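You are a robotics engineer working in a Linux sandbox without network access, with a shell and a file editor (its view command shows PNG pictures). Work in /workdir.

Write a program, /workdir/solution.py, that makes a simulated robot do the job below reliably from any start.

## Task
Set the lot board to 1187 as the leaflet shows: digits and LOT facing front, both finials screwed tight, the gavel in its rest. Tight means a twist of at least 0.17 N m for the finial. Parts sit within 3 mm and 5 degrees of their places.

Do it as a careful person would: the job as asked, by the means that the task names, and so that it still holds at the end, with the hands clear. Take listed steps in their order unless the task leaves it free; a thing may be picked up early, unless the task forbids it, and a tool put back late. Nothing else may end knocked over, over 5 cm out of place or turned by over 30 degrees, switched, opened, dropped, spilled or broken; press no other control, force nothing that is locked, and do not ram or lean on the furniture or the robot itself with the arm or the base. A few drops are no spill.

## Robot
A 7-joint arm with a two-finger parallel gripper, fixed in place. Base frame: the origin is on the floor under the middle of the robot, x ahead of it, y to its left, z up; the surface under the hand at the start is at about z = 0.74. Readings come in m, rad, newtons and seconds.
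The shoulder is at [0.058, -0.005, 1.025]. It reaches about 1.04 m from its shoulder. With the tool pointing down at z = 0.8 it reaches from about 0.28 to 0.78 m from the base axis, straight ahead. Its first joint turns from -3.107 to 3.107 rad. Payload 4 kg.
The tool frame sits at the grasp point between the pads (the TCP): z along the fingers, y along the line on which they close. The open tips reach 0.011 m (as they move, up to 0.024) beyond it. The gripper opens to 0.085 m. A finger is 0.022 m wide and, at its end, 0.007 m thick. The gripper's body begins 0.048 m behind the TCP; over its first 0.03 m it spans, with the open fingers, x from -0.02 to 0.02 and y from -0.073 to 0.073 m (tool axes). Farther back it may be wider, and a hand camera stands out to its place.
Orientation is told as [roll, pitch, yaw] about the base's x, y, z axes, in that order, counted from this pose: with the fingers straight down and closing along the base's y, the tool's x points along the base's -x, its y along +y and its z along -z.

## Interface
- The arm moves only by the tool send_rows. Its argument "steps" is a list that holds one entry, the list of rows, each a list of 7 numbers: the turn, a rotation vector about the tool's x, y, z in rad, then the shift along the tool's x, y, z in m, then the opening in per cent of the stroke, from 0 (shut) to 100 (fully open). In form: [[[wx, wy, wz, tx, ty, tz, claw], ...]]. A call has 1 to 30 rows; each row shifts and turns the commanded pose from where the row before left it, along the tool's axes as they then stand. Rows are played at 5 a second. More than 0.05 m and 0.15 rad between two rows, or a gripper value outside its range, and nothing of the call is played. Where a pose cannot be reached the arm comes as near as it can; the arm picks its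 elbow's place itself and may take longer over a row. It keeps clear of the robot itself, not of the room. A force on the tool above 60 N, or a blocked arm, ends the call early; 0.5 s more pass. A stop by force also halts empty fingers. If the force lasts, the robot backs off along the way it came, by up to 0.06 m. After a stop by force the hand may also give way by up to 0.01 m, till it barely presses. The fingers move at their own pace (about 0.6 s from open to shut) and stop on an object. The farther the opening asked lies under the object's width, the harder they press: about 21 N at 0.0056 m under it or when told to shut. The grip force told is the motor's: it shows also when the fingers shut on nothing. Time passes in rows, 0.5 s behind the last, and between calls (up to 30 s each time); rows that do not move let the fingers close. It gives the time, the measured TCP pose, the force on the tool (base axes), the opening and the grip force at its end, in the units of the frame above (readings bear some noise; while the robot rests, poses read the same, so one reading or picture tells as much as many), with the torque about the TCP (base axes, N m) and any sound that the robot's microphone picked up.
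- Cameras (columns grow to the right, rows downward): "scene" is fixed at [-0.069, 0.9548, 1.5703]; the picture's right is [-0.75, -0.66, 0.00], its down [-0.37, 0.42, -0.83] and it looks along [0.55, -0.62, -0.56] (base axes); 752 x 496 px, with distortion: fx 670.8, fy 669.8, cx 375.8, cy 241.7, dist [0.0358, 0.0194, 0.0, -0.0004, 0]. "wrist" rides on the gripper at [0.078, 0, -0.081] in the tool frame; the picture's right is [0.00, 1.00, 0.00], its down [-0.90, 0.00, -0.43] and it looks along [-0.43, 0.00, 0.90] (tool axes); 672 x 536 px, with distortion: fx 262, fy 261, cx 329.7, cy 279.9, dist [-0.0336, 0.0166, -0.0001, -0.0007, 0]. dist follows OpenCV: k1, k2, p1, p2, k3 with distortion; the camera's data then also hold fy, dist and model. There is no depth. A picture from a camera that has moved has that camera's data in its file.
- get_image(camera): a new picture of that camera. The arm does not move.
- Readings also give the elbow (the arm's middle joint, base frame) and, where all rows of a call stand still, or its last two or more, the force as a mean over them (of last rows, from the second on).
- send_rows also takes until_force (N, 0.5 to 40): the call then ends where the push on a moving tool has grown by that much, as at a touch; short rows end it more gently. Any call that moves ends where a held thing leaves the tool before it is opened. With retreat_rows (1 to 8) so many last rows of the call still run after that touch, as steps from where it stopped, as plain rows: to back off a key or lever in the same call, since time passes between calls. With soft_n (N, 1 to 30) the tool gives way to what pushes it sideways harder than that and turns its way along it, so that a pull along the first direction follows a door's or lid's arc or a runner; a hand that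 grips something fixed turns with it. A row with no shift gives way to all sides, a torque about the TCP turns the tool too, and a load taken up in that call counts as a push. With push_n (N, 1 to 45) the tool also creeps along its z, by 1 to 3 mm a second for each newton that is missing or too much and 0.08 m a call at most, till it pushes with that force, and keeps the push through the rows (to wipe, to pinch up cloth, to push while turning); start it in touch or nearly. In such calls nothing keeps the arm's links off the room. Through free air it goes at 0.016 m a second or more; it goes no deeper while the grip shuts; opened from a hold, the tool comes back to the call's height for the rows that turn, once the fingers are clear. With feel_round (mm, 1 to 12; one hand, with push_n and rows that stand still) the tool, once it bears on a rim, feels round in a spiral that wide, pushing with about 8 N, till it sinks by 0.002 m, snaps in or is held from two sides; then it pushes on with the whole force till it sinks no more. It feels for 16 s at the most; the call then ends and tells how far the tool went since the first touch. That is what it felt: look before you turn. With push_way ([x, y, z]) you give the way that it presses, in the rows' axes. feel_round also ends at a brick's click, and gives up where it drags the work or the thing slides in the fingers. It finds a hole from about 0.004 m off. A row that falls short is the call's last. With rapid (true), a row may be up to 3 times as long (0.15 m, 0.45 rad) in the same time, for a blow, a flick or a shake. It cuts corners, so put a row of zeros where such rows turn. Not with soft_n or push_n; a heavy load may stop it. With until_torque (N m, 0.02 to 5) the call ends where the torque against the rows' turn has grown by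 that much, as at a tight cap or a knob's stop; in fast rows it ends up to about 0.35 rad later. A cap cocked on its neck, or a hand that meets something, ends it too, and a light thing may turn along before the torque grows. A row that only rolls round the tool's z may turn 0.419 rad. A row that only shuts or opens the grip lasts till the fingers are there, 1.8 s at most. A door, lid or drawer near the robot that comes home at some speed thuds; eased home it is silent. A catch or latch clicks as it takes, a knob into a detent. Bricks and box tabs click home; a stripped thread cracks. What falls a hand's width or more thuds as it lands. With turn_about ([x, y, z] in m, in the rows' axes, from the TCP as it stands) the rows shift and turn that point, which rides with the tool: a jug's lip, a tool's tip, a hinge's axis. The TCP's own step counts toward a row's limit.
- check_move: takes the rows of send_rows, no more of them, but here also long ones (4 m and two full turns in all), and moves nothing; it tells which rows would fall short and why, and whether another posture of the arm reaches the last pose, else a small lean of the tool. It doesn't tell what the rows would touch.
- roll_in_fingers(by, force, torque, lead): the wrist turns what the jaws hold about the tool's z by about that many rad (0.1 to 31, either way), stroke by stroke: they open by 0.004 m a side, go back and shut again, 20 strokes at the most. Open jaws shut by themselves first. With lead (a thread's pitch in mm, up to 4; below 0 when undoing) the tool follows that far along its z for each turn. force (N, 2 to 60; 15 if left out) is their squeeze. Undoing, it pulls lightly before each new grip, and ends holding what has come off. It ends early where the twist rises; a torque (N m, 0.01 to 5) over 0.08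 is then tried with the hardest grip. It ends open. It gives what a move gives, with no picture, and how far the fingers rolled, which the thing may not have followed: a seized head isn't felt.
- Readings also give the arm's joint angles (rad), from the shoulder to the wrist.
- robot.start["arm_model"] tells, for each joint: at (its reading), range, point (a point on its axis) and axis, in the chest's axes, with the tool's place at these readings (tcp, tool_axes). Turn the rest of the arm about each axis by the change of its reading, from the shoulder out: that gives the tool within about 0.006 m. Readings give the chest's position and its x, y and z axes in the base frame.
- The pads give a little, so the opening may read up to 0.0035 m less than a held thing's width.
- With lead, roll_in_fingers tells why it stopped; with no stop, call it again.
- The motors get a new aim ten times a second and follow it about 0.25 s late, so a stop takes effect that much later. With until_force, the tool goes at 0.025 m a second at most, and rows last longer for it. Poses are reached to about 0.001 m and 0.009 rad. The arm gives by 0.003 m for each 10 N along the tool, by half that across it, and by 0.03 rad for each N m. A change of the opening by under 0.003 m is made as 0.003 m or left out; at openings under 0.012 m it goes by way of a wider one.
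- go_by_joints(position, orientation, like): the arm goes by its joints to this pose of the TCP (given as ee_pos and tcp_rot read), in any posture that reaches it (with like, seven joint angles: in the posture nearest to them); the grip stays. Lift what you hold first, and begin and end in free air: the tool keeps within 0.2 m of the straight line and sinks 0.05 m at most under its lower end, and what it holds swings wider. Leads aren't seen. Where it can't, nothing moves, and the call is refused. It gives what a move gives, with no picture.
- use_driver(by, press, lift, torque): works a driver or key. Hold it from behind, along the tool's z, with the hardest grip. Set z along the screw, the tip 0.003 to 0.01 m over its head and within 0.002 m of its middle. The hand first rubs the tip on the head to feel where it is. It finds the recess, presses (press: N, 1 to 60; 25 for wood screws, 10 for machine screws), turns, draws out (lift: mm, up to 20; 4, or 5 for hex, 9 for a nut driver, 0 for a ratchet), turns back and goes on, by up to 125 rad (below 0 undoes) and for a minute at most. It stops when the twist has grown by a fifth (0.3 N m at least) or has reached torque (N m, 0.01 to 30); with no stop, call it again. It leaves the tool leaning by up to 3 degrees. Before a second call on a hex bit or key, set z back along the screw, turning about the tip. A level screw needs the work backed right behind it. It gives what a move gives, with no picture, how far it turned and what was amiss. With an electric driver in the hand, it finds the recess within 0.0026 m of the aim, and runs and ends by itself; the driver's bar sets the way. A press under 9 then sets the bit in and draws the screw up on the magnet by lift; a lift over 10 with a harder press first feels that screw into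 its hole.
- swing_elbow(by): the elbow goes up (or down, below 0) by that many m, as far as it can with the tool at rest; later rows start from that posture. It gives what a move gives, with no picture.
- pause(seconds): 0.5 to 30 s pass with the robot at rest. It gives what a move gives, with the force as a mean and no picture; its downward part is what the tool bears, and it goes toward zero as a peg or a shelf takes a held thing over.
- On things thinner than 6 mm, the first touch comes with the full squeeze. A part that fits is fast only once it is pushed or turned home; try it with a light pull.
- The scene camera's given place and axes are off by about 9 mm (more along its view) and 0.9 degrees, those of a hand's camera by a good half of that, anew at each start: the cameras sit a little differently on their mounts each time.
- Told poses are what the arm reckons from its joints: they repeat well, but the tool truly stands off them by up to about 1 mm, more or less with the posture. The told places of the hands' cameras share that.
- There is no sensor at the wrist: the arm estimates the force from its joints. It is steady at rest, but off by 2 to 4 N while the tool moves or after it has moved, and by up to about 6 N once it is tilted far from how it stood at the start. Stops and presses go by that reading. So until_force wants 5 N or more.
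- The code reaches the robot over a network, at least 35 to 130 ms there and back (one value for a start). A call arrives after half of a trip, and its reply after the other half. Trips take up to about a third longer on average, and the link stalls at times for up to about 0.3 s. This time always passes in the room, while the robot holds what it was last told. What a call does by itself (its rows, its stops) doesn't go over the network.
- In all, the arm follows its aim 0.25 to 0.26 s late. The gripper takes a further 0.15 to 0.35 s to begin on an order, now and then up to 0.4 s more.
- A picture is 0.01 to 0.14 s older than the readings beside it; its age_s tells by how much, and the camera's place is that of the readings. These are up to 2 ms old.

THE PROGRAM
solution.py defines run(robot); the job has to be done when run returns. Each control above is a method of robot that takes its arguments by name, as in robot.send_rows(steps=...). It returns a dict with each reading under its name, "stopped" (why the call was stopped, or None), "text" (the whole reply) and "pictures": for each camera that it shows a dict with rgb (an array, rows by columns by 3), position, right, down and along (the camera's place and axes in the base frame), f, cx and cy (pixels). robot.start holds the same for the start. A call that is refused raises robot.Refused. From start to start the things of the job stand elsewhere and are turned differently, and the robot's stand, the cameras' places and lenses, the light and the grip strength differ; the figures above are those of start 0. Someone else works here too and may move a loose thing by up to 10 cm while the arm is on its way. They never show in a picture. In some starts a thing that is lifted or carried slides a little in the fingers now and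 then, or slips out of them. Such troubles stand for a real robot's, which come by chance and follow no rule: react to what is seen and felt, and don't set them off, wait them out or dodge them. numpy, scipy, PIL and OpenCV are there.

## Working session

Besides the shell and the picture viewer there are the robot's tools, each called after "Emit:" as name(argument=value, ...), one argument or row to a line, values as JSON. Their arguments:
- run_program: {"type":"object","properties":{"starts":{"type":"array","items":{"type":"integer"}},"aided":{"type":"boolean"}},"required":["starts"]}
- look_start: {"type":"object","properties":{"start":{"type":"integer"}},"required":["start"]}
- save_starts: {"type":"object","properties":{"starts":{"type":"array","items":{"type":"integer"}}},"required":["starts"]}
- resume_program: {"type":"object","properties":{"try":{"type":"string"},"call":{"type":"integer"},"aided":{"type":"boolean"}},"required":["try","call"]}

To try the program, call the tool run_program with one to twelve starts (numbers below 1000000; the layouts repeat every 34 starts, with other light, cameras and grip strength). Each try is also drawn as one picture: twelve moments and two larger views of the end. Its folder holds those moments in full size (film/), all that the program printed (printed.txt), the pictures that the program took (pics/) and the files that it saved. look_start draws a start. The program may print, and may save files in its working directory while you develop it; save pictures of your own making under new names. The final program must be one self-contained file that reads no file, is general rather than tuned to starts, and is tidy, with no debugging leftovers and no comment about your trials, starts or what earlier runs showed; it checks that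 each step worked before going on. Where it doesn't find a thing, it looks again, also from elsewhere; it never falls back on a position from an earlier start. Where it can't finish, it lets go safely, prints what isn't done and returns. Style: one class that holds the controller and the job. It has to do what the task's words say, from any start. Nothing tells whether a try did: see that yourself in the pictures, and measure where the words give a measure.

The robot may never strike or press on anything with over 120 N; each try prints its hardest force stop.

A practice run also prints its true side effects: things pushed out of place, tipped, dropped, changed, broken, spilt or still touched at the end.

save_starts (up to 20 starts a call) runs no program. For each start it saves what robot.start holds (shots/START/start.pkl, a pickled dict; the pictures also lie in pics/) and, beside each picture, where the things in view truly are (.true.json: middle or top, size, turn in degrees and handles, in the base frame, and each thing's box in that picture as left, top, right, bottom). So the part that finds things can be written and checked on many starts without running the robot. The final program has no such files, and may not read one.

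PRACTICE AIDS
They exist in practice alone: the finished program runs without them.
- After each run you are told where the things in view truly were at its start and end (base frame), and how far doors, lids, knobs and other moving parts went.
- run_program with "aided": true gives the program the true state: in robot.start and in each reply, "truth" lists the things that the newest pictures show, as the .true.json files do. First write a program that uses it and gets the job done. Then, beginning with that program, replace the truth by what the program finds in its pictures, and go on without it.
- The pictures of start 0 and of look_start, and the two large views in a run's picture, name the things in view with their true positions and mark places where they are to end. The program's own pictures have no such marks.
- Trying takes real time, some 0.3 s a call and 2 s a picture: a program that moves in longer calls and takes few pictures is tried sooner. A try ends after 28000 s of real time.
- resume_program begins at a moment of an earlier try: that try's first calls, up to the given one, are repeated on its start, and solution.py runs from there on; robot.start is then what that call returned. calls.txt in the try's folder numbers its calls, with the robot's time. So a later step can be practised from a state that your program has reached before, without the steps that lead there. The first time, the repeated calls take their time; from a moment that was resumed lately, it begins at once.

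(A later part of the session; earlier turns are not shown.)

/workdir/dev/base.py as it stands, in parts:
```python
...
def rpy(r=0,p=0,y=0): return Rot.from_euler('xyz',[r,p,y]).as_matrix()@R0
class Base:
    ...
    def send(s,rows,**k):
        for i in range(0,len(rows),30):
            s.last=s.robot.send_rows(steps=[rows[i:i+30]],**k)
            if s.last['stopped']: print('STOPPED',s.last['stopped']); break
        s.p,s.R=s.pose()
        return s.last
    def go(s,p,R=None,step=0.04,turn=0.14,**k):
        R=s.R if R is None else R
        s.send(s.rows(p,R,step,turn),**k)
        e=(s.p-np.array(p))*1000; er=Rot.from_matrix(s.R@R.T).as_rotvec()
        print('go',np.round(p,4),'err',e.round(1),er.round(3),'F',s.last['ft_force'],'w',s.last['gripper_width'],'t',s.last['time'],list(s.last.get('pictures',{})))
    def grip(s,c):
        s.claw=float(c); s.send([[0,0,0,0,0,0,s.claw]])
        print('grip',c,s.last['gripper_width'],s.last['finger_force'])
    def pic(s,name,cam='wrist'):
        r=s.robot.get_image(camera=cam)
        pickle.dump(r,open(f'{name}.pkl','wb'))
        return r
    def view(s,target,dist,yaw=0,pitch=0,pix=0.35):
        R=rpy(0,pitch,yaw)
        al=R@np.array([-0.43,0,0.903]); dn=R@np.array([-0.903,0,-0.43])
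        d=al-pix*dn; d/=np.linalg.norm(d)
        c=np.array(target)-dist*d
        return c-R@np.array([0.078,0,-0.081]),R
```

View /tmp/v/a.jpg

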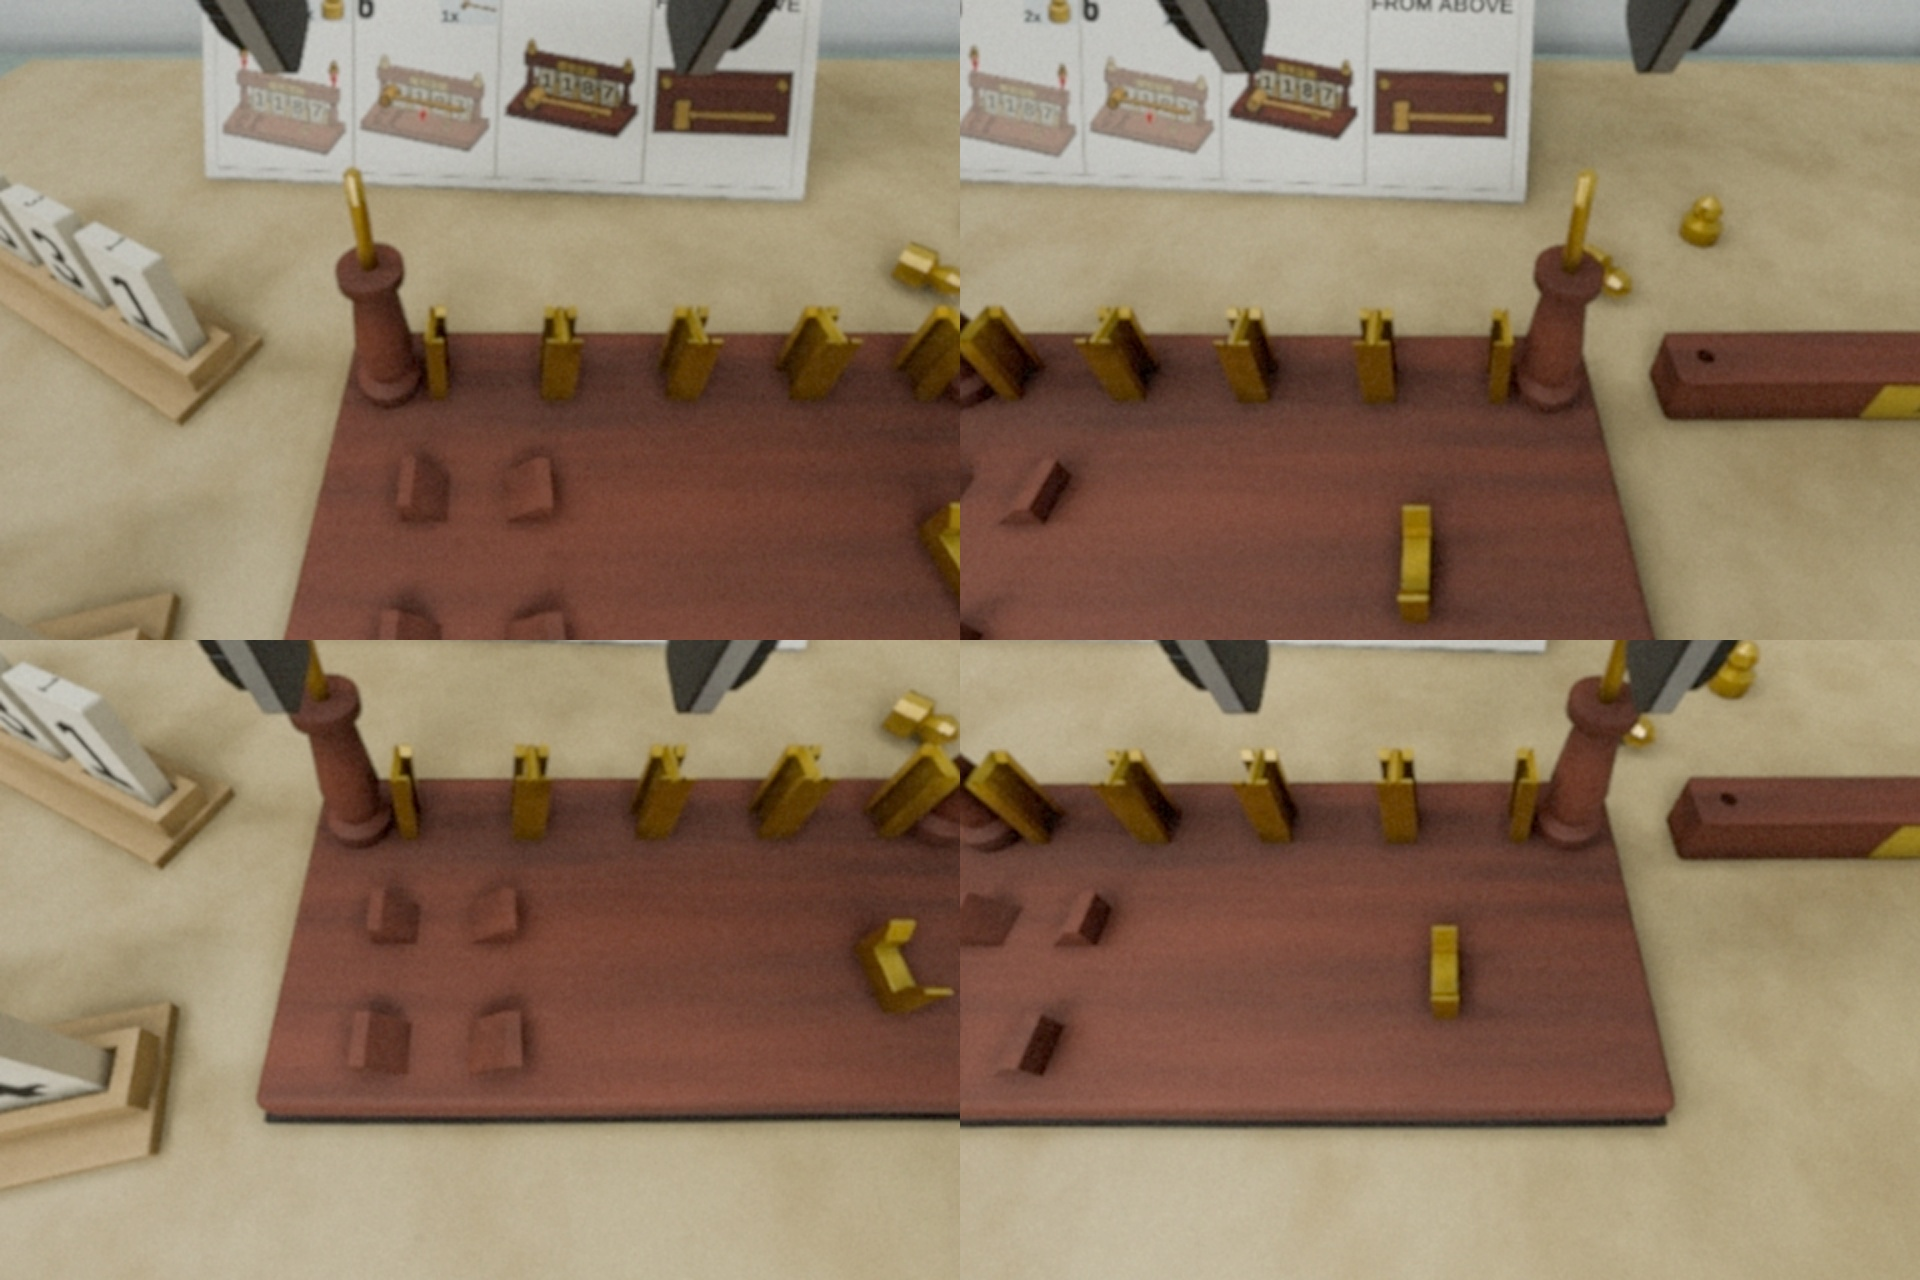

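View /tmp/v/b.jpg

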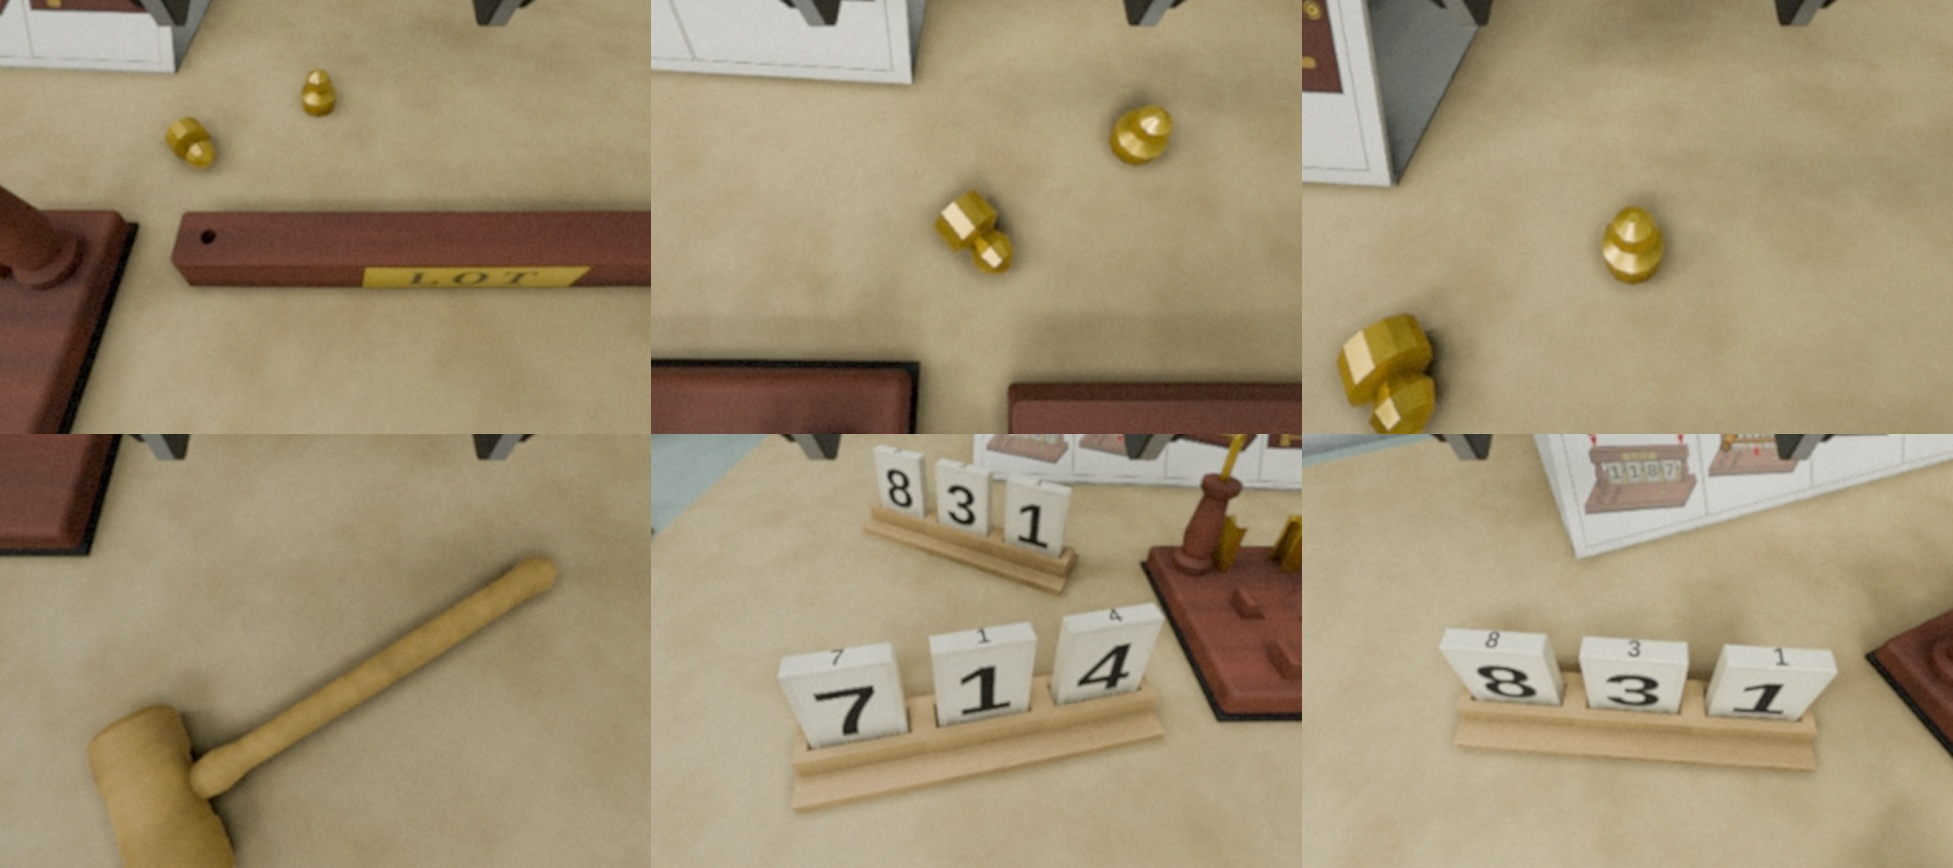

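```bash
cd /workdir; cat dev/base.py > solution.py; cat >> solution.py <<'E'
def run(robot):
    s=Base(robot)
    s.go([0.5,0.05,1.0],rpy())
    P=np.array([0.5,0.05,0.99])
    for k in range(6): s.go(P,rpy())
    for k in range(3): s.send([[0,0,0,0,0,0,100.]]); print(s.last['ee_pos'],s.last['tcp_rot'])
    for k in range(4): s.send([[0,0,0,0,0.0002,0,100.]]); print(s.last['ee_pos'],s.last['tcp_rot'])
    for c in (100,60,30,12,0):
        s.grip(c); s.pic(f'f{c}')
    s.grip(100)
    H=np.pi/2
    V=[([0.53,0.05,0.77],0.28,y,0,0.3) for y in (0,0.8,H,2.3,-0.8,-H)]
    V+=[([0.53,0.05,0.77],0.28,0,0.4,0.3),([0.53,0.05,0.77],0.28,0,-0.6,0.3),([0.53,0.05,0.77],0.3,H,-0.6,0.3),([0.53,0.05,0.77],0.3,-H,-0.6,0.3)]
    V+=[([0.57,0.05+d,0.8],0.125,0,0,0.45) for d in (0.052,0,-0.052)]
    V+=[([0.57,0.05+d,0.8],0.15,0,-0.95,0.4) for d in (0.052,-0.052)]
    V+=[([0.57,0.05+d,0.86],0.12,0,-1.0,0.4) for d in (0.124,-0.124)]
    V+=[([0.57,0.05+d,0.87],0.115,y,0,0.45) for d,y in ((0.124,0),(-0.124,0))]
    V+=[([0.57,0.05,0.8],0.2,y,-0.3,0.4) for y in (H,-H)]
    V+=[([0.505,-0.01,0.78],0.14,H,-0.7,0.4),([0.505,0.14,0.77],0.14,0,0,0.45),([0.505,0.14,0.77],0.15,0,-0.8,0.4)]
    for i,(t,d,yaw,pit,pix) in enumerate(V):
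        p,R=s.view(t,d,yaw,pit,pix)
        z=max(0.95,s.p[2],p[2])
        s.go([s.p[0],s.p[1],z]); s.go([p[0],p[1],z],R)
        s.go(p,R); s.pic(f'w{i}')
    s.go([s.p[0],s.p[1],1.0])
E
sed -i "s/,'w',s.last\['gripper_width'\],'t',s.last\['time'\],list(s.last.get('pictures',{})))/)/" solution.py dev/base.py
```

```text
(no output)
```

Emit:
run_program(
  starts=[8],
)

```text
start 8: the program ran to its end; ended at 138 s after 122 calls; force stops 0; side effects: none; picture: runs/005_start8/film.png
truly, at the start (base frame, m): number one tile middle [0.457, 0.327, 0.783], turned -79.0 degrees; number one tile middle [0.597, 0.286, 0.783], turned -117.0 degrees; number eight tile middle [0.654, 0.397, 0.783], turned -117.0 degrees; number seven tile middle [0.445, 0.388, 0.783], turned -79.0 degrees; header rail middle [0.58, -0.265, 0.755], turned -90.0 degrees; gavel middle [0.398, -0.235, 0.753], turned -60.0 degrees; finial middle [0.69, -0.191, 0.756], turned -93.0 degrees; finial middle [0.644, -0.118, 0.752], turned 41.0 degrees; number four tile middle [0.469, 0.266, 0.783], turned -79.0 degrees; lot board middle [0.53, 0.05, 0.808], turned -90.0 degrees; number three tile middle [0.625, 0.341, 0.783], turned -117.0 degrees; tile holder middle [0.457, 0.327, 0.751], turned -79.0 degrees; tile holder middle [0.625, 0.341, 0.751], turned -117.0 degrees; leaflet middle [0.827, 0.121, 0.873], turned -93.0 degrees
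truly, at the end (base frame, m): number one tile middle [0.457, 0.327, 0.783], turned -79.0 degrees; number one tile middle [0.597, 0.286, 0.783], turned -117.0 degrees; number eight tile middle [0.654, 0.397, 0.783], turned -117.0 degrees; number seven tile middle [0.445, 0.388, 0.783], turned -79.0 degrees; header rail middle [0.58, -0.265, 0.755], turned -90.0 degrees; gavel middle [0.398, -0.235, 0.753], turned -60.0 degrees; finial middle [0.69, -0.191, 0.756], turned -93.0 degrees; finial middle [0.644, -0.118, 0.752], turned 41.0 degrees; number four tile middle [0.469, 0.266, 0.783], turned -79.0 degrees; lot board middle [0.53, 0.05, 0.808], turned -90.0 degrees; tile holder middle [0.457, 0.327, 0.751], turned -79.0 degrees; number three tile middle [0.625, 0.341, 0.783], turned -117.0 degrees; tile holder middle [0.625, 0.341, 0.751], turned -117.0 degrees; leaflet middle [0.827, 0.121, 0.873], turned -93.0 degrees
 [ 0.004 -0.003  0.001] F [4.5, 0.4, -1.0]
go [ 0.5541 -0.0018  0.95  ] err [0.7 0.6 0.5] [-0.001  0.    -0.001] F [1.9, 0.4, -1.9]
go [0.5754 0.174  0.95  ] err [ 0.1 -0.9 -0.7] [-0.005 -0.    -0.005] F [2.3, 1.2, -1.7]
go [0.5754 0.174  0.9401] err [-0.2  0.6 -0. ] [-0.003 -0.    -0.001] F [1.3, -0.3, 0.4]
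go [0.5752 0.1746 0.95  ] err [ 0.3 -0.6 -0.1] [0. 0. 0.] F [1.5, 0.5, -4.4]
go [ 0.5754 -0.074   0.95  ] err [ 1.1  1.  -1.6] [0.003 0.002 0.002] F [3.1, 2.2, -1.7]
go [ 0.5754 -0.074   0.9401] err [ 0.4 -1.1  0.6] [0.003 0.002 0.002] F [1.8, 1.7, -0.3]
go [ 0.5758 -0.0751  0.95  ] err [-0.7 -0.1 -0.7] [0. 0. 0.] F [3.1, 1.6, -2.6]
go [0.6455 0.174  0.95  ] err [ 0.9 -0.8  1. ] [ 0.002 -0.004 -0.002] F [0.3, -0.5, -0.8]
go [0.6455 0.174  0.904 ] err [-0.7  0.1 -0.4] [-0.003  0.001 -0.002] F [0.5, -2.1, 0.6]
go [0.6448 0.1741 0.95  ] err [0.2 1.1 0.7] [-0.    -0.001  0.   ] F [2.5, -0.7, 0.2]
go [ 0.6455 -0.074   0.95  ] err [ 0.7 -0.6 -0.9] [0.002 0.002 0.002] F [1.4, 0.1, -0.2]
go [ 0.6455 -0.074   0.904 ] err [-0.4  0.4  0.5] [-0.002  0.002  0.   ] F [1.3, -1.4, 0.3]
go [ 0.6451 -0.0736  0.95  ] err [ 0.5 -0.2 -0.2] [ 0.    -0.002  0.002] F [2.1, 0.7, 0.2]
go [0.57   0.0773 0.95  ] err [ 39.5 -78.1   0.1] [-0.119  0.121 -0.808] F [0.9, -1.4, -0.1]
go [0.57   0.0773 0.9326] err [ 37.7 -78.7  17.1] [-0.125  0.122 -0.81 ] F [1.0, -0.3, -0.2]
go [ 0.6077 -0.0014  0.95  ] err [ 0.   0.1 -0.4] [0. 0. 0.] F [0.9, -0.3, -0.2]
go [0.57   0.0227 0.95  ] err [0.3 0.5 0. ] [ 0.005  0.002 -0.004] F [2.9, 1.3, 1.4]
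go [0.57   0.0227 0.9326] err [-0.4 -1.   0.1] [-0.002 -0.002  0.005] F [0.9, -0.7, 2.1]
go [0.5696 0.0217 0.95  ] err [-0.2  0.7  0.6] [ 0.002  0.    -0.   ] F [0.8, -0.2, 0.1]
go [0.505 0.005 0.95 ] err [10.1  4.3  0.5] [-0.002  0.115 -0.56 ] F [1.1, -0.9, -2.6]
go [0.505  0.005  0.8694] err [ 9.4  5.  80.1] [-0.002  0.114 -0.561] F [0.5, -1.9, -2.5]
go [0.5144 0.01   0.95  ] err [-0.1  0.   0.5] [-0.    -0.    -0.002] F [0.0, -1.9, -2.9]
go [0.58 0.14 0.95] err [-1.7 -0.7 -1.6] [-0.004 -0.006  0.005] F [2.0, -0.1, 0.2]
go [0.58  0.14  0.829] err [-0.5  6.  12.3] [0.022 0.    0.005] F [-3.7, 3.7, 23.1]
go [0.5795 0.146  0.95  ] err [  0.6  -3.5 -11.8] [-0.024  0.004 -0.007] F [1.7, -0.9, -0.7]
go [0.5034 0.14   0.95  ] err [0.6 0.5 0.7] [ 0.001 -0.001 -0.001] F [0.4, 2.1, -2.1]
go [0.5034 0.14   0.8669] err [-0.2  0.8 -0.2] [ 0.001 -0.003 -0.001] F [2.1, 1.5, -1.0]
go [0.5032 0.1408 1.    ] err [-0.2 -0.7  0.1] [0.001 0.004 0.003] F [2.8, 1.6, -2.3]
```

```bash
cd /workdir/runs/005_start8; head -45 printed.txt | cut -c1-150; python3 -c "
import pickle
for i in range(24):
    r=pickle.load(open(f'w{i}.pkl','rb')); print(i,r['ee_pos'],r['tcp_rot'],r['joint angles'],r.get(\"joints allow a turn about the tool's z of\"))
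print(r['text'])"
```

```text
go [0.5  0.05 1.  ] err [ 0.2 -0.3 -0.1] [0.003 0.    0.002] F [1.6, 1.1, -0.4]
go [0.5  0.05 0.99] err [ 0.1  0.4 -0.3] [0.    0.002 0.   ] F [0.3, -1.1, 1.3]
go [0.5  0.05 0.99] err [0.2 0.3 0. ] [0.    0.002 0.   ] F [0.3, -0.8, 1.5]
go [0.5  0.05 0.99] err [-0.4 -0.4  0.2] [-0.007 -0.005 -0.   ] F [-0.1, 0.4, 0.0]
go [0.5  0.05 0.99] err [ 0.  -0.3  0.3] [0. 0. 0.] F [0.5, 1.1, 0.0]
go [0.5  0.05 0.99] err [0.3 0.1 0.1] [0.    0.002 0.   ] F [1.7, 1.0, -0.6]
go [0.5  0.05 0.99] err [0.3 0.1 0.2] [0. 0. 0.] F [1.6, 1.0, -0.6]
[0.5003, 0.0501, 0.9902] [0.0, 0.0, 0.0]
[0.5003, 0.0501, 0.9902] [0.0, 0.0, 0.0]
[0.5003, 0.0501, 0.9902] [0.0, 0.0, 0.0]
[0.5003, 0.0501, 0.9902] [0.0, 0.0, 0.0]
[0.4996, 0.0508, 0.9901] [0.0, 0.0, 0.0]
[0.4996, 0.0507, 0.9901] [0.0, 0.0, 0.0]
[0.4996, 0.0507, 0.9901] [0.0, 0.0, 0.0]
grip 100 0.0851 0.2
grip 60 0.0512 0.0
grip 30 0.0252 0.0
grip 12 0.0101 0.0
grip 0 0.0 26.4
grip 100 0.0851 0.0
go [0.4998 0.0509 0.9898] err [0. 0. 0.] [0. 0. 0.] F [0.1, -0.9, -1.4]
go [0.5653 0.05   0.9898] err [-0.5  0.3 -0.5] [-0.004  0.005  0.   ] F [0.6, -0.7, -0.2]
go [0.5653 0.05   0.9657] err [ 0.2 -0.6  0.4] [-0.    -0.002 -0.003] F [2.1, 0.2, -0.9]
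go [0.5655 0.0494 0.9661] err [ 0.1 -0.1 -0.3] [ 0.002 -0.     0.001] F [2.3, -0.3, -1.0]
go [0.5546 0.0753 0.9661] err [ 0.3 -0.2  0.3] [0.001 0.001 0.   ] F [1.6, -1.2, -0.2]
go [0.5546 0.0753 0.9657] err [0.2 0.3 0.5] [-0.     0.003 -0.002] F [2.0, -1.7, 0.3]
go [0.5548 0.0756 0.9662] err [ 0.1 -0.1 -1.1] [0. 0. 0.] F [2.2, -0.7, 0.4]
go [0.53   0.0853 0.9662] err [14.6 -5.2 -0.6] [ 0.001 -0.005 -0.506] F [0.8, -1.0, 1.2]
go [0.53   0.0853 0.9657] err [13.9 -5.  -0.7] [ 0.001 -0.005 -0.505] F [1.0, 0.2, 1.4]
go [0.5439 0.0803 0.9657] err [-0.1  0.   0.5] [ 0.    -0.    -0.002] F [0.9, -0.2, 0.6]
go [0.5065 0.0764 0.9657] err [36.5  4.  -0.1] [ 0.003 -0.005 -1.227] F [1.7, 1.1, 0.3]
go [0.5065 0.0764 0.9657] err [35.5  4.8 -0.3] [ 0.003 -0.007 -1.225] F [2.0, 0.8, -0.3]
go [0.542  0.0812 0.9657] err [ 0.   0.  -0.3] [ 0.001  0.002 -0.001] F [2.0, 0.8, -0.2]
go [0.5546 0.0247 0.9657] err [-0.3 -0.2  0.7] [-0.006 -0.003  0.002] F [1.4, -0.6, -0.2]
go [0.5546 0.0247 0.9657] err [-0.3 -0.2 -0.5] [ 0.007 -0.003  0.004] F [1.7, -0.3, -0.1]
go [0.5543 0.0245 0.9657] err [ 0.   0.  -0.3] [-0.001 -0.001 -0.   ] F [1.8, -0.3, 0.0]
go [0.53   0.0147 0.9657] err [ 0.2  0.4 -0. ] [-0.005  0.002 -0.007] F [2.2, 0.1, -0.7]
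go [0.53   0.0147 0.9657] err [-0.2  0.3  0.3] [ 0.002 -0.005  0.006] F [0.1, -0.3, -1.0]
go [0.5298 0.015  0.966 ] err [0.  0.  0.2] [0. 0. 0.] F [0.1, -0.2, -1.0]
go [0.6388 0.05   0.966 ] err [-8.5 -3.8  0. ] [-0.024 -0.024 -0.131] F [0.1, -1.4, 0.7]
go [0.6388 0.05   0.9365] err [-1.3  0.2 -1. ] [ 0.002 -0.006  0.003] F [0.5, -0.1, 2.3]
go [0.6375 0.0502 0.9515] err [  0.   -0.1 -15.5] [ 0.    -0.001 -0.002] F [0.6, 0.0, 2.4]
go [0.4486 0.05   0.9515] err [-0.3 -0.1  0.3] [ 0.002  0.001 -0.002] F [3.9, 0.6, -2.0]
go [0.4486 0.05   0.9515] err [ 0.1 -0.1 -0.2] [ 0.002  0.005 -0.004] F [4.1, 0.4, -2.0]
go [0.4487 0.0499 0.9661] err [0.  0.1 0.3] [-0.006 -0.007  0.001] F [3.0, 1.4, -3.5]Traceback (most recent call last):
  File "<string>", line 4, in <module>
    r=pickle.load(open(f'w{i}.pkl','rb')); print(i,r['ee_pos'],r['tcp_rot'],r['joint angles'],r.get("joints allow a turn about the tool's z of"))
                                                   ~^^^^^^^^^^
KeyError: 'ee_pos'
```

```bash
cd /workdir; cat > dev/sfm.py <<'E'
import pickle,glob,cv2,numpy as np,sys
from scipy.optimize import least_squares
from scipy.spatial.transform import Rotation as Rot
def load(f): return pickle.load(open(f,'rb'))['pictures']['wrist']
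def K(p): return np.array([[p['f'],0,p['cx']],[0,p['fy'],p['cy']],[0,0,1]])
def campose(p,d):
    R=np.array([p['right'],p['down'],p['along']]).T; u,_,v=np.linalg.svd(R); R=u@v
    return p['position']+R@d[:3], R@Rot.from_rotvec(d[3:]).as_matrix()
if __name__=='__main__':
    fs=sorted(glob.glob('runs/004_start8/[lv]*.pkl')+glob.glob('runs/005_start8/w*.pkl'))
    P=[load(f) for f in fs]
    sift=cv2.SIFT_create(contrastThreshold=0.015)
    F=[]
    for p in P:
        g=cv2.cvtColor(p['rgb'],cv2.COLOR_RGB2GRAY)
        m=np.full(g.shape,255,np.uint8); m[305:]=0; m[305:430,250:410]=255
        k,d=sift.detectAndCompute(g,m)
        uv=np.array([a.pt for a in k])-0.25
        n=cv2.undistortPoints(uv[:,None],K(p),p['dist'])[:,0]
        F.append((np.c_[n,np.ones(len(n))],d))
    M=[];bf=cv2.BFMatcher()
    for i in range(len(P)):
        for j in range(i):
            if np.linalg.norm(P[i]['position']-P[j]['position'])<0.03: continue
            mm=[(a.queryIdx,a.trainIdx) for a,b in bf.knnMatch(F[i][1],F[j][1],k=2) if a.distance<0.7*b.distance]
            if len(mm)>5: mm=np.array(mm); M.append((i,j,F[i][0][mm[:,0]],F[j][0][mm[:,1]]))
    def res(d):
        C=[campose(p,d) for p in P];o=[]
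        for i,j,a,b in M:
            t=C[j][0]-C[i][0]; A=a@C[i][1].T;B=b@C[j][1].T
            e=np.cross(A,B)@t
            g1=(np.cross(B,t)@C[i][1])[:,:2]; g2=(np.cross(t,A)@C[j][1])[:,:2]
            o.append(262*e/np.sqrt((g1**2).sum(1)+(g2**2).sum(1)))
        return np.concatenate(o)
    d=np.zeros(6)
    for sc in (3,1,0.5): d=least_squares(res,d,loss='cauchy',f_scale=sc,x_scale=0.01).x; r=res(d); print(d.round(4),len(r),np.median(abs(r)))
    np.save('dev/d8.npy',d)
E
python3 dev/sfm.py; python3 -c "
import pickle
r=pickle.load(open('runs/005_start8/w0.pkl','rb'));print(r.keys(),r['text'],r['pictures']['wrist'].keys())
import cv2,numpy as np
def L(n): return pickle.load(open('runs/005_start8/'+n+'.pkl','rb'))['pictures']['wrist']['rgb'][...,::-1]
g=lambda im:(255*(im/255.)**0.6).astype(np.uint8)
ims=[g(L(n)) for n in ('f100','f30','f0','w0','w2','w5')]
cv2.imwrite('/tmp/v/a.jpg',np.vstack([np.hstack(ims[:3]),np.hstack(ims[3:])]))
"
```

```text
[ 0.0005 -0.0007 -0.0054 -0.0032  0.0016  0.0006] 30791 0.7183006272938656
[ 0.0006 -0.0007 -0.0054 -0.0033  0.0017  0.0005] 30791 0.7172767441461684
[ 0.0006 -0.0007 -0.0054 -0.0033  0.0016  0.0004] 30791 0.718299038289578
dict_keys(['stopped', 'text', 'taken', 'pictures']) taken dict_keys(['position', 'right', 'down', 'along', 'f', 'cx', 'cy', 'fy', 'dist', 'model', 'age_s', 'rgb'])
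```

View /tmp/v/a.jpg

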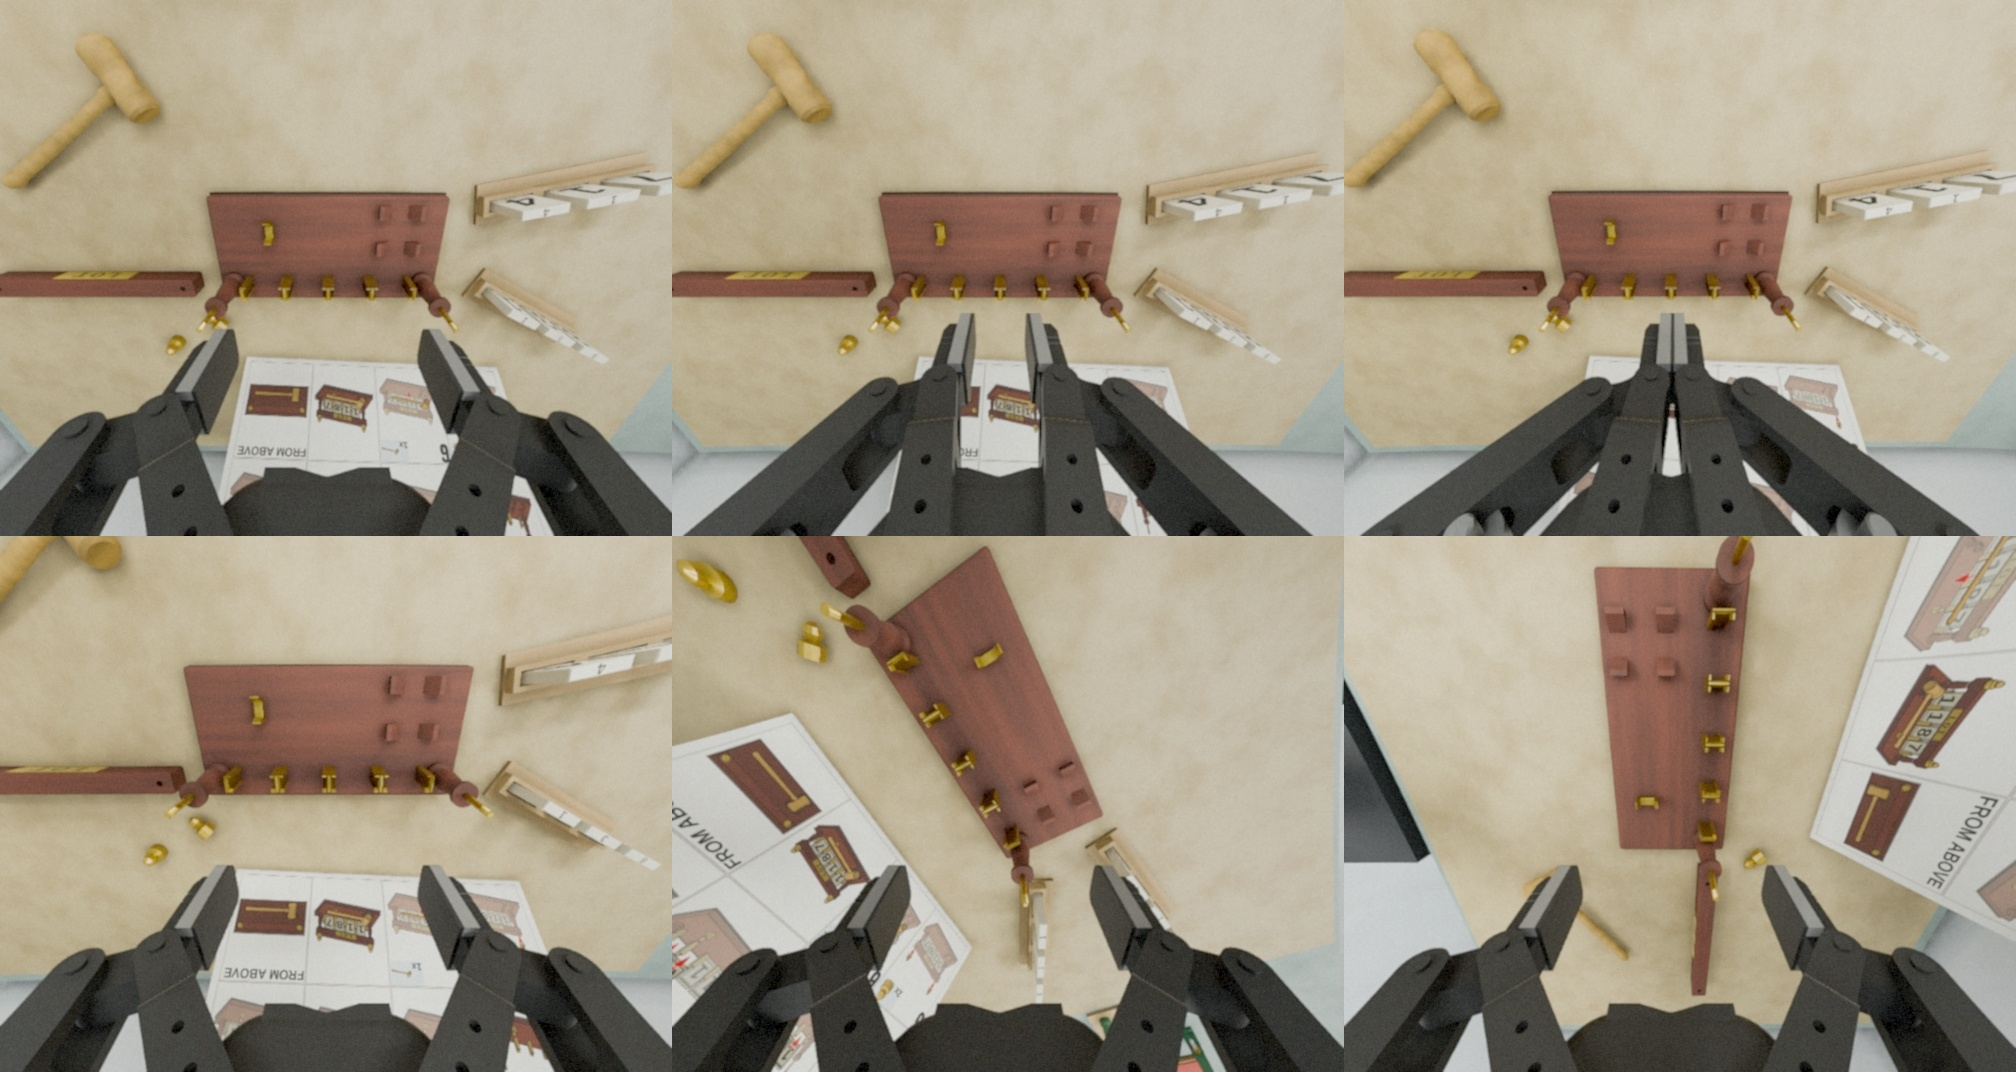

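```bash
cd /workdir; cat > dev/rect.py <<'E'
import sys; sys.path.insert(0,'dev')
from sfm import *
d8=np.load('dev/d8.npy')
def proj(p,X,d=d8):
    c,R=campose(p,d); Y=(X-c)@R
    x=Y[...,0]/Y[...,2];y=Y[...,1]/Y[...,2];k1,k2,p1,p2,_=p['dist'];r=x*x+y*y;g=1+k1*r+k2*r*r
    return np.stack([p['f']*(x*g+2*p1*x*y+p2*(r+2*x*x))+p['cx'],p['fy']*(y*g+p1*(r+2*y*y)+2*p2*x*y)+p['cy']],-1)
def rect(p,o,a,b,ra,rb,k=12,d=d8,gam=0.65,grid=5):
    """plane through o, a to the right, b up, ranges in mm"""
    A=np.arange(ra[0],ra[1],1/k);B=np.arange(rb[1],rb[0],-1/k)
    X=np.array(o)+A[None,:,None]*np.array(a)/1000+B[:,None,None]*np.array(b)/1000
    uv=proj(p,X,d).astype(np.float32)
    im=cv2.remap(p['rgb'][...,::-1].copy(),uv[...,0],uv[...,1],cv2.INTER_CUBIC)
    im=(255*(im/255.)**gam).astype(np.uint8)
    for t in range(int(np.ceil(ra[0]/grid))*grid,ra[1],grid):
        x=int((t-ra[0])*k); cv2.putText(im,str(t),(x+1,12),0,0.38,(255,0,0),1)
        for u in range(int(np.ceil(rb[0]/grid))*grid,rb[1],grid):
            y=int((rb[1]-u)*k); cv2.circle(im,(x,y),1,(255,255,0),-1)
    for u in range(int(np.ceil(rb[0]/grid))*grid,rb[1],grid): cv2.putText(im,str(u),(0,int((rb[1]-u)*k)+4),0,0.38,(255,0,0),1)
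    return im
W=lambda i:load(f'runs/005_start8/w{i}.pkl')
V=lambda i:load(f'runs/004_start8/v{i}.pkl')
def sheet(ims,n,f='/tmp/v/a.jpg'):
    h=max(i.shape[0] for i in ims);w=max(i.shape[1] for i in ims)
    ims=[np.pad(i,((0,h-i.shape[0]+3),(0,w-i.shape[1]+3),(0,0))) for i in ims]
    while len(ims)%n: ims.append(ims[0]*0)
    cv2.imwrite(f,np.vstack([np.hstack(ims[i:i+n]) for i in range(0,len(ims),n)]),[1,92])
E
python3 -c "
import sys; sys.path.insert(0,'dev')
from rect import *
o=[0.57,0.05,0.74];R=[0,-1,0];U=[0,0,1];F=[1,0,0]
ims=[rect(W(11),[0.57,0.05,0.80],R,F,(-20,20),(-25,25),11),rect(W(10),[0.57,0.05,0.80],R,F,(-72,-32),(-25,25),11),rect(W(5),[0.57,0.05,0.80],R,F,(-72,-32),(-25,25),11),rect(W(13),[0.563,0.05,0.74],R,U,(-72,-32),(15,70),10),
rect(W(15),o,R,U,(-144,-104),(85,140),10),rect(W(16),o,R,U,(104,144),(85,140),10),rect(W(17),[0.57,0.05,0.835],R,F,(-144,-104),(-25,25),11),rect(W(14),[0.563,0.05,0.74],R,U,(85,125),(15,70),10)]
sheet(ims,4)
"
```

```text
(no output)
```

View /tmp/v/a.jpg

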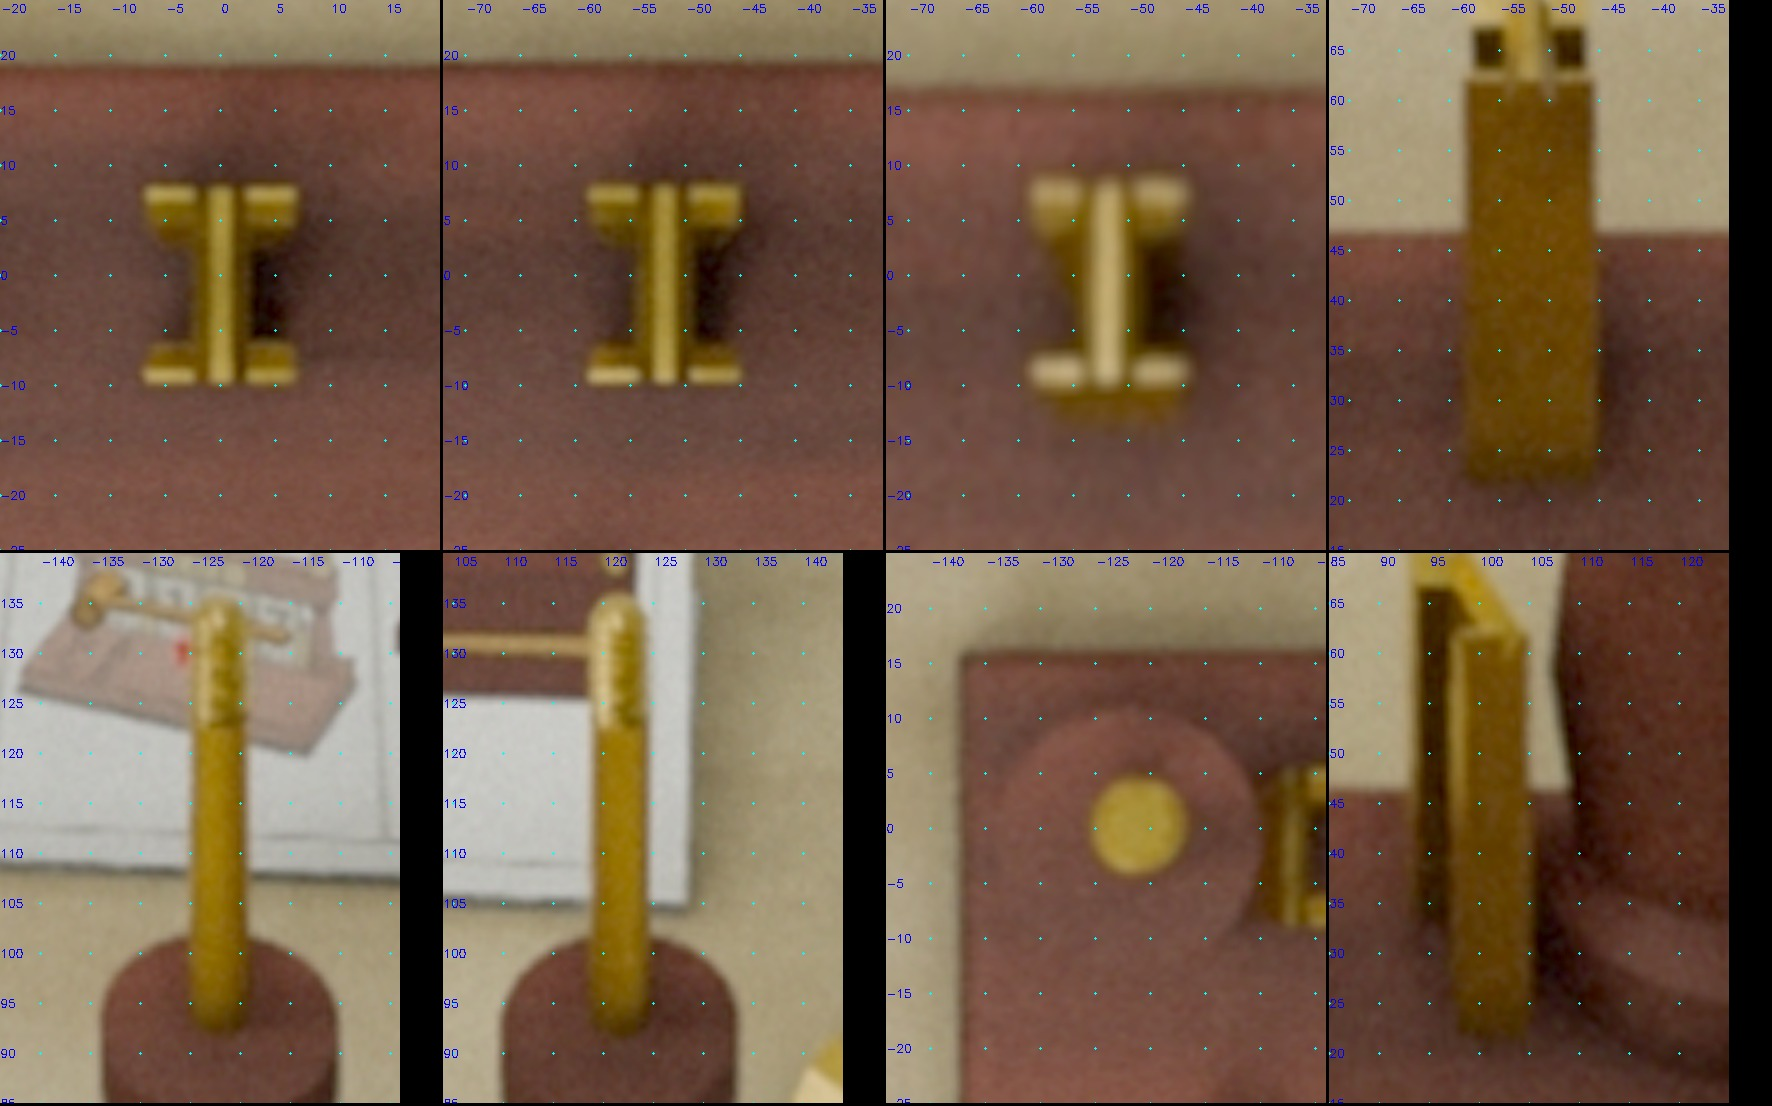

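```bash
cd /workdir; python3 -c "
import pickle,cv2,numpy as np
H=np.zeros((300,400));ims=[]
for s in range(34):
    p=pickle.load(open(f'shots/{s}/start.pkl','rb'))['pictures']['wrist']
    im=p['rgb'].astype(np.float32); b=cv2.GaussianBlur(im,(0,0),1.0)
    l=np.log(b+4);a=l[...,0]-l[...,1];c=l[...,1]-l[...,2]
    m=(c>0.12)&(c<0.5)&(a>0)&(a<0.18)&(b[...,1]>80); m[300:]=0
    mat=np.median(b[m],0); n=np.median(abs(im-b)[m],0)*1.48
    g=cv2.GaussianBlur(im[...,1],(0,0),0.7)
    gy=abs(np.diff(g[440:500,310:350].mean(1))); 
    print(s,mat.round(),'a,b',np.log(mat[0]/mat[1]).round(3),np.log(mat[1]/mat[2]).round(3),'noise',n.round(1),'sharp',(gy.max()/np.sort(gy)[-7:].sum()).round(2),p['cx'],p['cy'],p['fy'],p['dist'][:2])
    A=a-np.log((mat[0]+4)/(mat[1]+4));C=c-np.log((mat[1]+4)/(mat[2]+4))
    ok=b.max(-1)>50; ok[380:]=0
    H+=np.histogram2d(A[ok],C[ok],bins=(300,400),range=((-0.4,1.1),(-0.6,2.4)))[0]
    if s<12: ims.append(p['rgb'][110:430,::1,::-1])
H=np.log(1+H);H=cv2.applyColorMap((255*H/H.max()).astype(np.uint8),cv2.COLORMAP_JET);H=cv2.resize(H,(1200,600))
for v in np.arange(-0.4,1.1,0.2): cv2.putText(H,'%.1f'%v,(0,int((v+0.4)*400)+4),0,0.5,(255,255,255))
for v in np.arange(-0.6,2.4,0.2): cv2.putText(H,'|%.1f'%v,(int((v+0.6)*400),590),0,0.5,(255,255,255))
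cv2.imwrite('/tmp/v/b.jpg',H)
cv2.imwrite('/tmp/v/a.jpg',np.vstack([np.hstack(ims[i:i+3]) for i in (0,3,6,9)]))
"
```

```text
0 [188. 173. 146.] a,b 0.084 0.168 noise [1. 1. 1.] sharp 0.19 329.7 279.9 261.0 [-0.0336  0.0166]
1 [185. 168. 139.] a,b 0.095 0.192 noise [1.5 1.6 1.6] sharp 0.2 329.7 279.9 261.0 [-0.0336  0.0166]
2 [153. 142. 112.] a,b 0.078 0.231 noise [1.  1.1 1.1] sharp 0.21 329.7 279.9 261.0 [-0.0336  0.0166]
3 [152. 138. 118.] a,b 0.097 0.158 noise [1.7 1.7 1.7] sharp 0.18 329.7 279.9 261.0 [-0.0336  0.0166]
4 [178. 155. 121.] a,b 0.134 0.252 noise [0.9 0.9 0.9] sharp 0.16 329.7 279.9 261.0 [-0.0336  0.0166]
5 [167. 149. 120.] a,b 0.117 0.213 noise [0.7 0.7 0.7] sharp 0.19 329.7 279.9 261.0 [-0.0336  0.0166]
6 [164. 147. 116.] a,b 0.107 0.242 noise [0.6 0.7 0.7] sharp 0.16 329.7 279.9 261.0 [-0.0336  0.0166]
7 [143. 139. 117.] a,b 0.023 0.175 noise [2.3 2.4 2.3] sharp 0.21 329.7 279.9 261.0 [-0.0336  0.0166]
8 [167. 153. 122.] a,b 0.085 0.224 noise [1.4 1.4 1.4] sharp 0.21 329.7 279.9 261.0 [-0.0336  0.0166]
9 [193. 176. 144.] a,b 0.094 0.201 noise [0.8 0.8 0.8] sharp 0.19 329.7 279.9 261.0 [-0.0336  0.0166]
10 [180. 164. 133.] a,b 0.097 0.204 noise [0.9 0.9 0.9] sharp 0.16 329.7 279.9 261.0 [-0.0336  0.0166]
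11 [191. 161. 127.] a,b 0.171 0.236 noise [1.9 1.8 1.8] sharp 0.17 329.7 279.9 261.0 [-0.0336  0.0166]
12 [186. 171. 141.] a,b 0.085 0.191 noise [1.5 1.5 1.5] sharp 0.21 329.7 279.9 261.0 [-0.0336  0.0166]
13 [165. 154. 126.] a,b 0.069 0.202 noise [1.1 1.1 1.1] sharp 0.33 329.7 279.9 261.0 [-0.0336  0.0166]
14 [155. 138. 105.] a,b 0.116 0.268 noise [0.8 0.8 0.8] sharp 0.2 329.7 279.9 261.0 [-0.0336  0.0166]
15 [193. 176. 149.] a,b 0.09 0.169 noise [1.  1.1 1.1] sharp 0.17 329.7 279.9 261.0 [-0.0336  0.0166]
16 [164. 147. 126.] a,b 0.11 0.152 noise [1.3 0.9 1.2] sharp 0.34 329.7 279.9 261.0 [-0.0336  0.0166]
17 [208. 174. 138.] a,b 0.178 0.23 noise [1.2 1.2 1.2] sharp 0.31 329.7 279.9 261.0 [-0.0336  0.0166]
18 [148. 144. 116.] a,b 0.022 0.219 noise [1.6 1.7 1.7] sharp 0.17 329.7 279.9 261.0 [-0.0336  0.0166]
19 [192. 173. 134.] a,b 0.105 0.255 noise [1.2 1.2 1.2] sharp 0.18 329.7 279.9 261.0 [-0.0336  0.0166]
20 [167. 148. 118.] a,b 0.117 0.229 noise [1. 1. 1.] sharp 0.2 329.7 279.9 261.0 [-0.0336  0.0166]
21 [178. 161. 134.] a,b 0.096 0.183 noise [0.9 0.9 1. ] sharp 0.22 329.7 279.9 261.0 [-0.0336  0.0166]
22 [159. 146. 117.] a,b 0.088 0.22 noise [1. 1. 1.] sharp 0.24 329.7 279.9 261.0 [-0.0336  0.0166]
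23 [186. 171. 139.] a,b 0.087 0.205 noise [1.1 1.1 1.1] sharp 0.2 329.7 279.9 261.0 [-0.0336  0.0166]
24 [178. 156. 126.] a,b 0.13 0.214 noise [0.9 0.9 0.9] sharp 0.23 329.7 279.9 261.0 [-0.0336  0.0166]
25 [171. 160. 133.] a,b 0.066 0.186 noise [0.8 0.8 0.8] sharp 0.22 329.7 279.9 261.0 [-0.0336  0.0166]
26 [161. 152. 123.] a,b 0.062 0.211 noise [1. 1. 1.] sharp 0.21 329.7 279.9 261.0 [-0.0336  0.0166]
27 [153. 146. 121.] a,b 0.046 0.186 noise [1.5 1.5 1.5] sharp 0.29 329.7 279.9 261.0 [-0.0336  0.0166]
28 [205. 188. 157.] a,b 0.082 0.181 noise [1.1 1.1 1.1] sharp 0.21 329.7 279.9 261.0 [-0.0336  0.0166]
29 [157. 144. 123.] a,b 0.087 0.16 noise [0.7 0.7 0.7] sharp 0.19 329.7 279.9 261.0 [-0.0336  0.0166]
30 [172. 161. 133.] a,b 0.067 0.19 noise [0.6 0.6 0.7] sharp 0.24 329.7 279.9 261.0 [-0.0336  0.0166]
31 [190. 172. 143.] a,b 0.104 0.182 noise [1.5 1.5 1.5] sharp 0.2 329.7 279.9 261.0 [-0.0336  0.0166]
32 [173. 156. 128.] a,b 0.102 0.202 noise [1.6 1.6 1.6] sharp 0.2 329.7 279.9 261.0 [-0.0336  0.0166]
33 [177. 163. 134.] a,b 0.083 0.195 noise [1.7 1.7 1.7] sharp 0.16 329.7 279.9 261.0 [-0.0336  0.0166]
```

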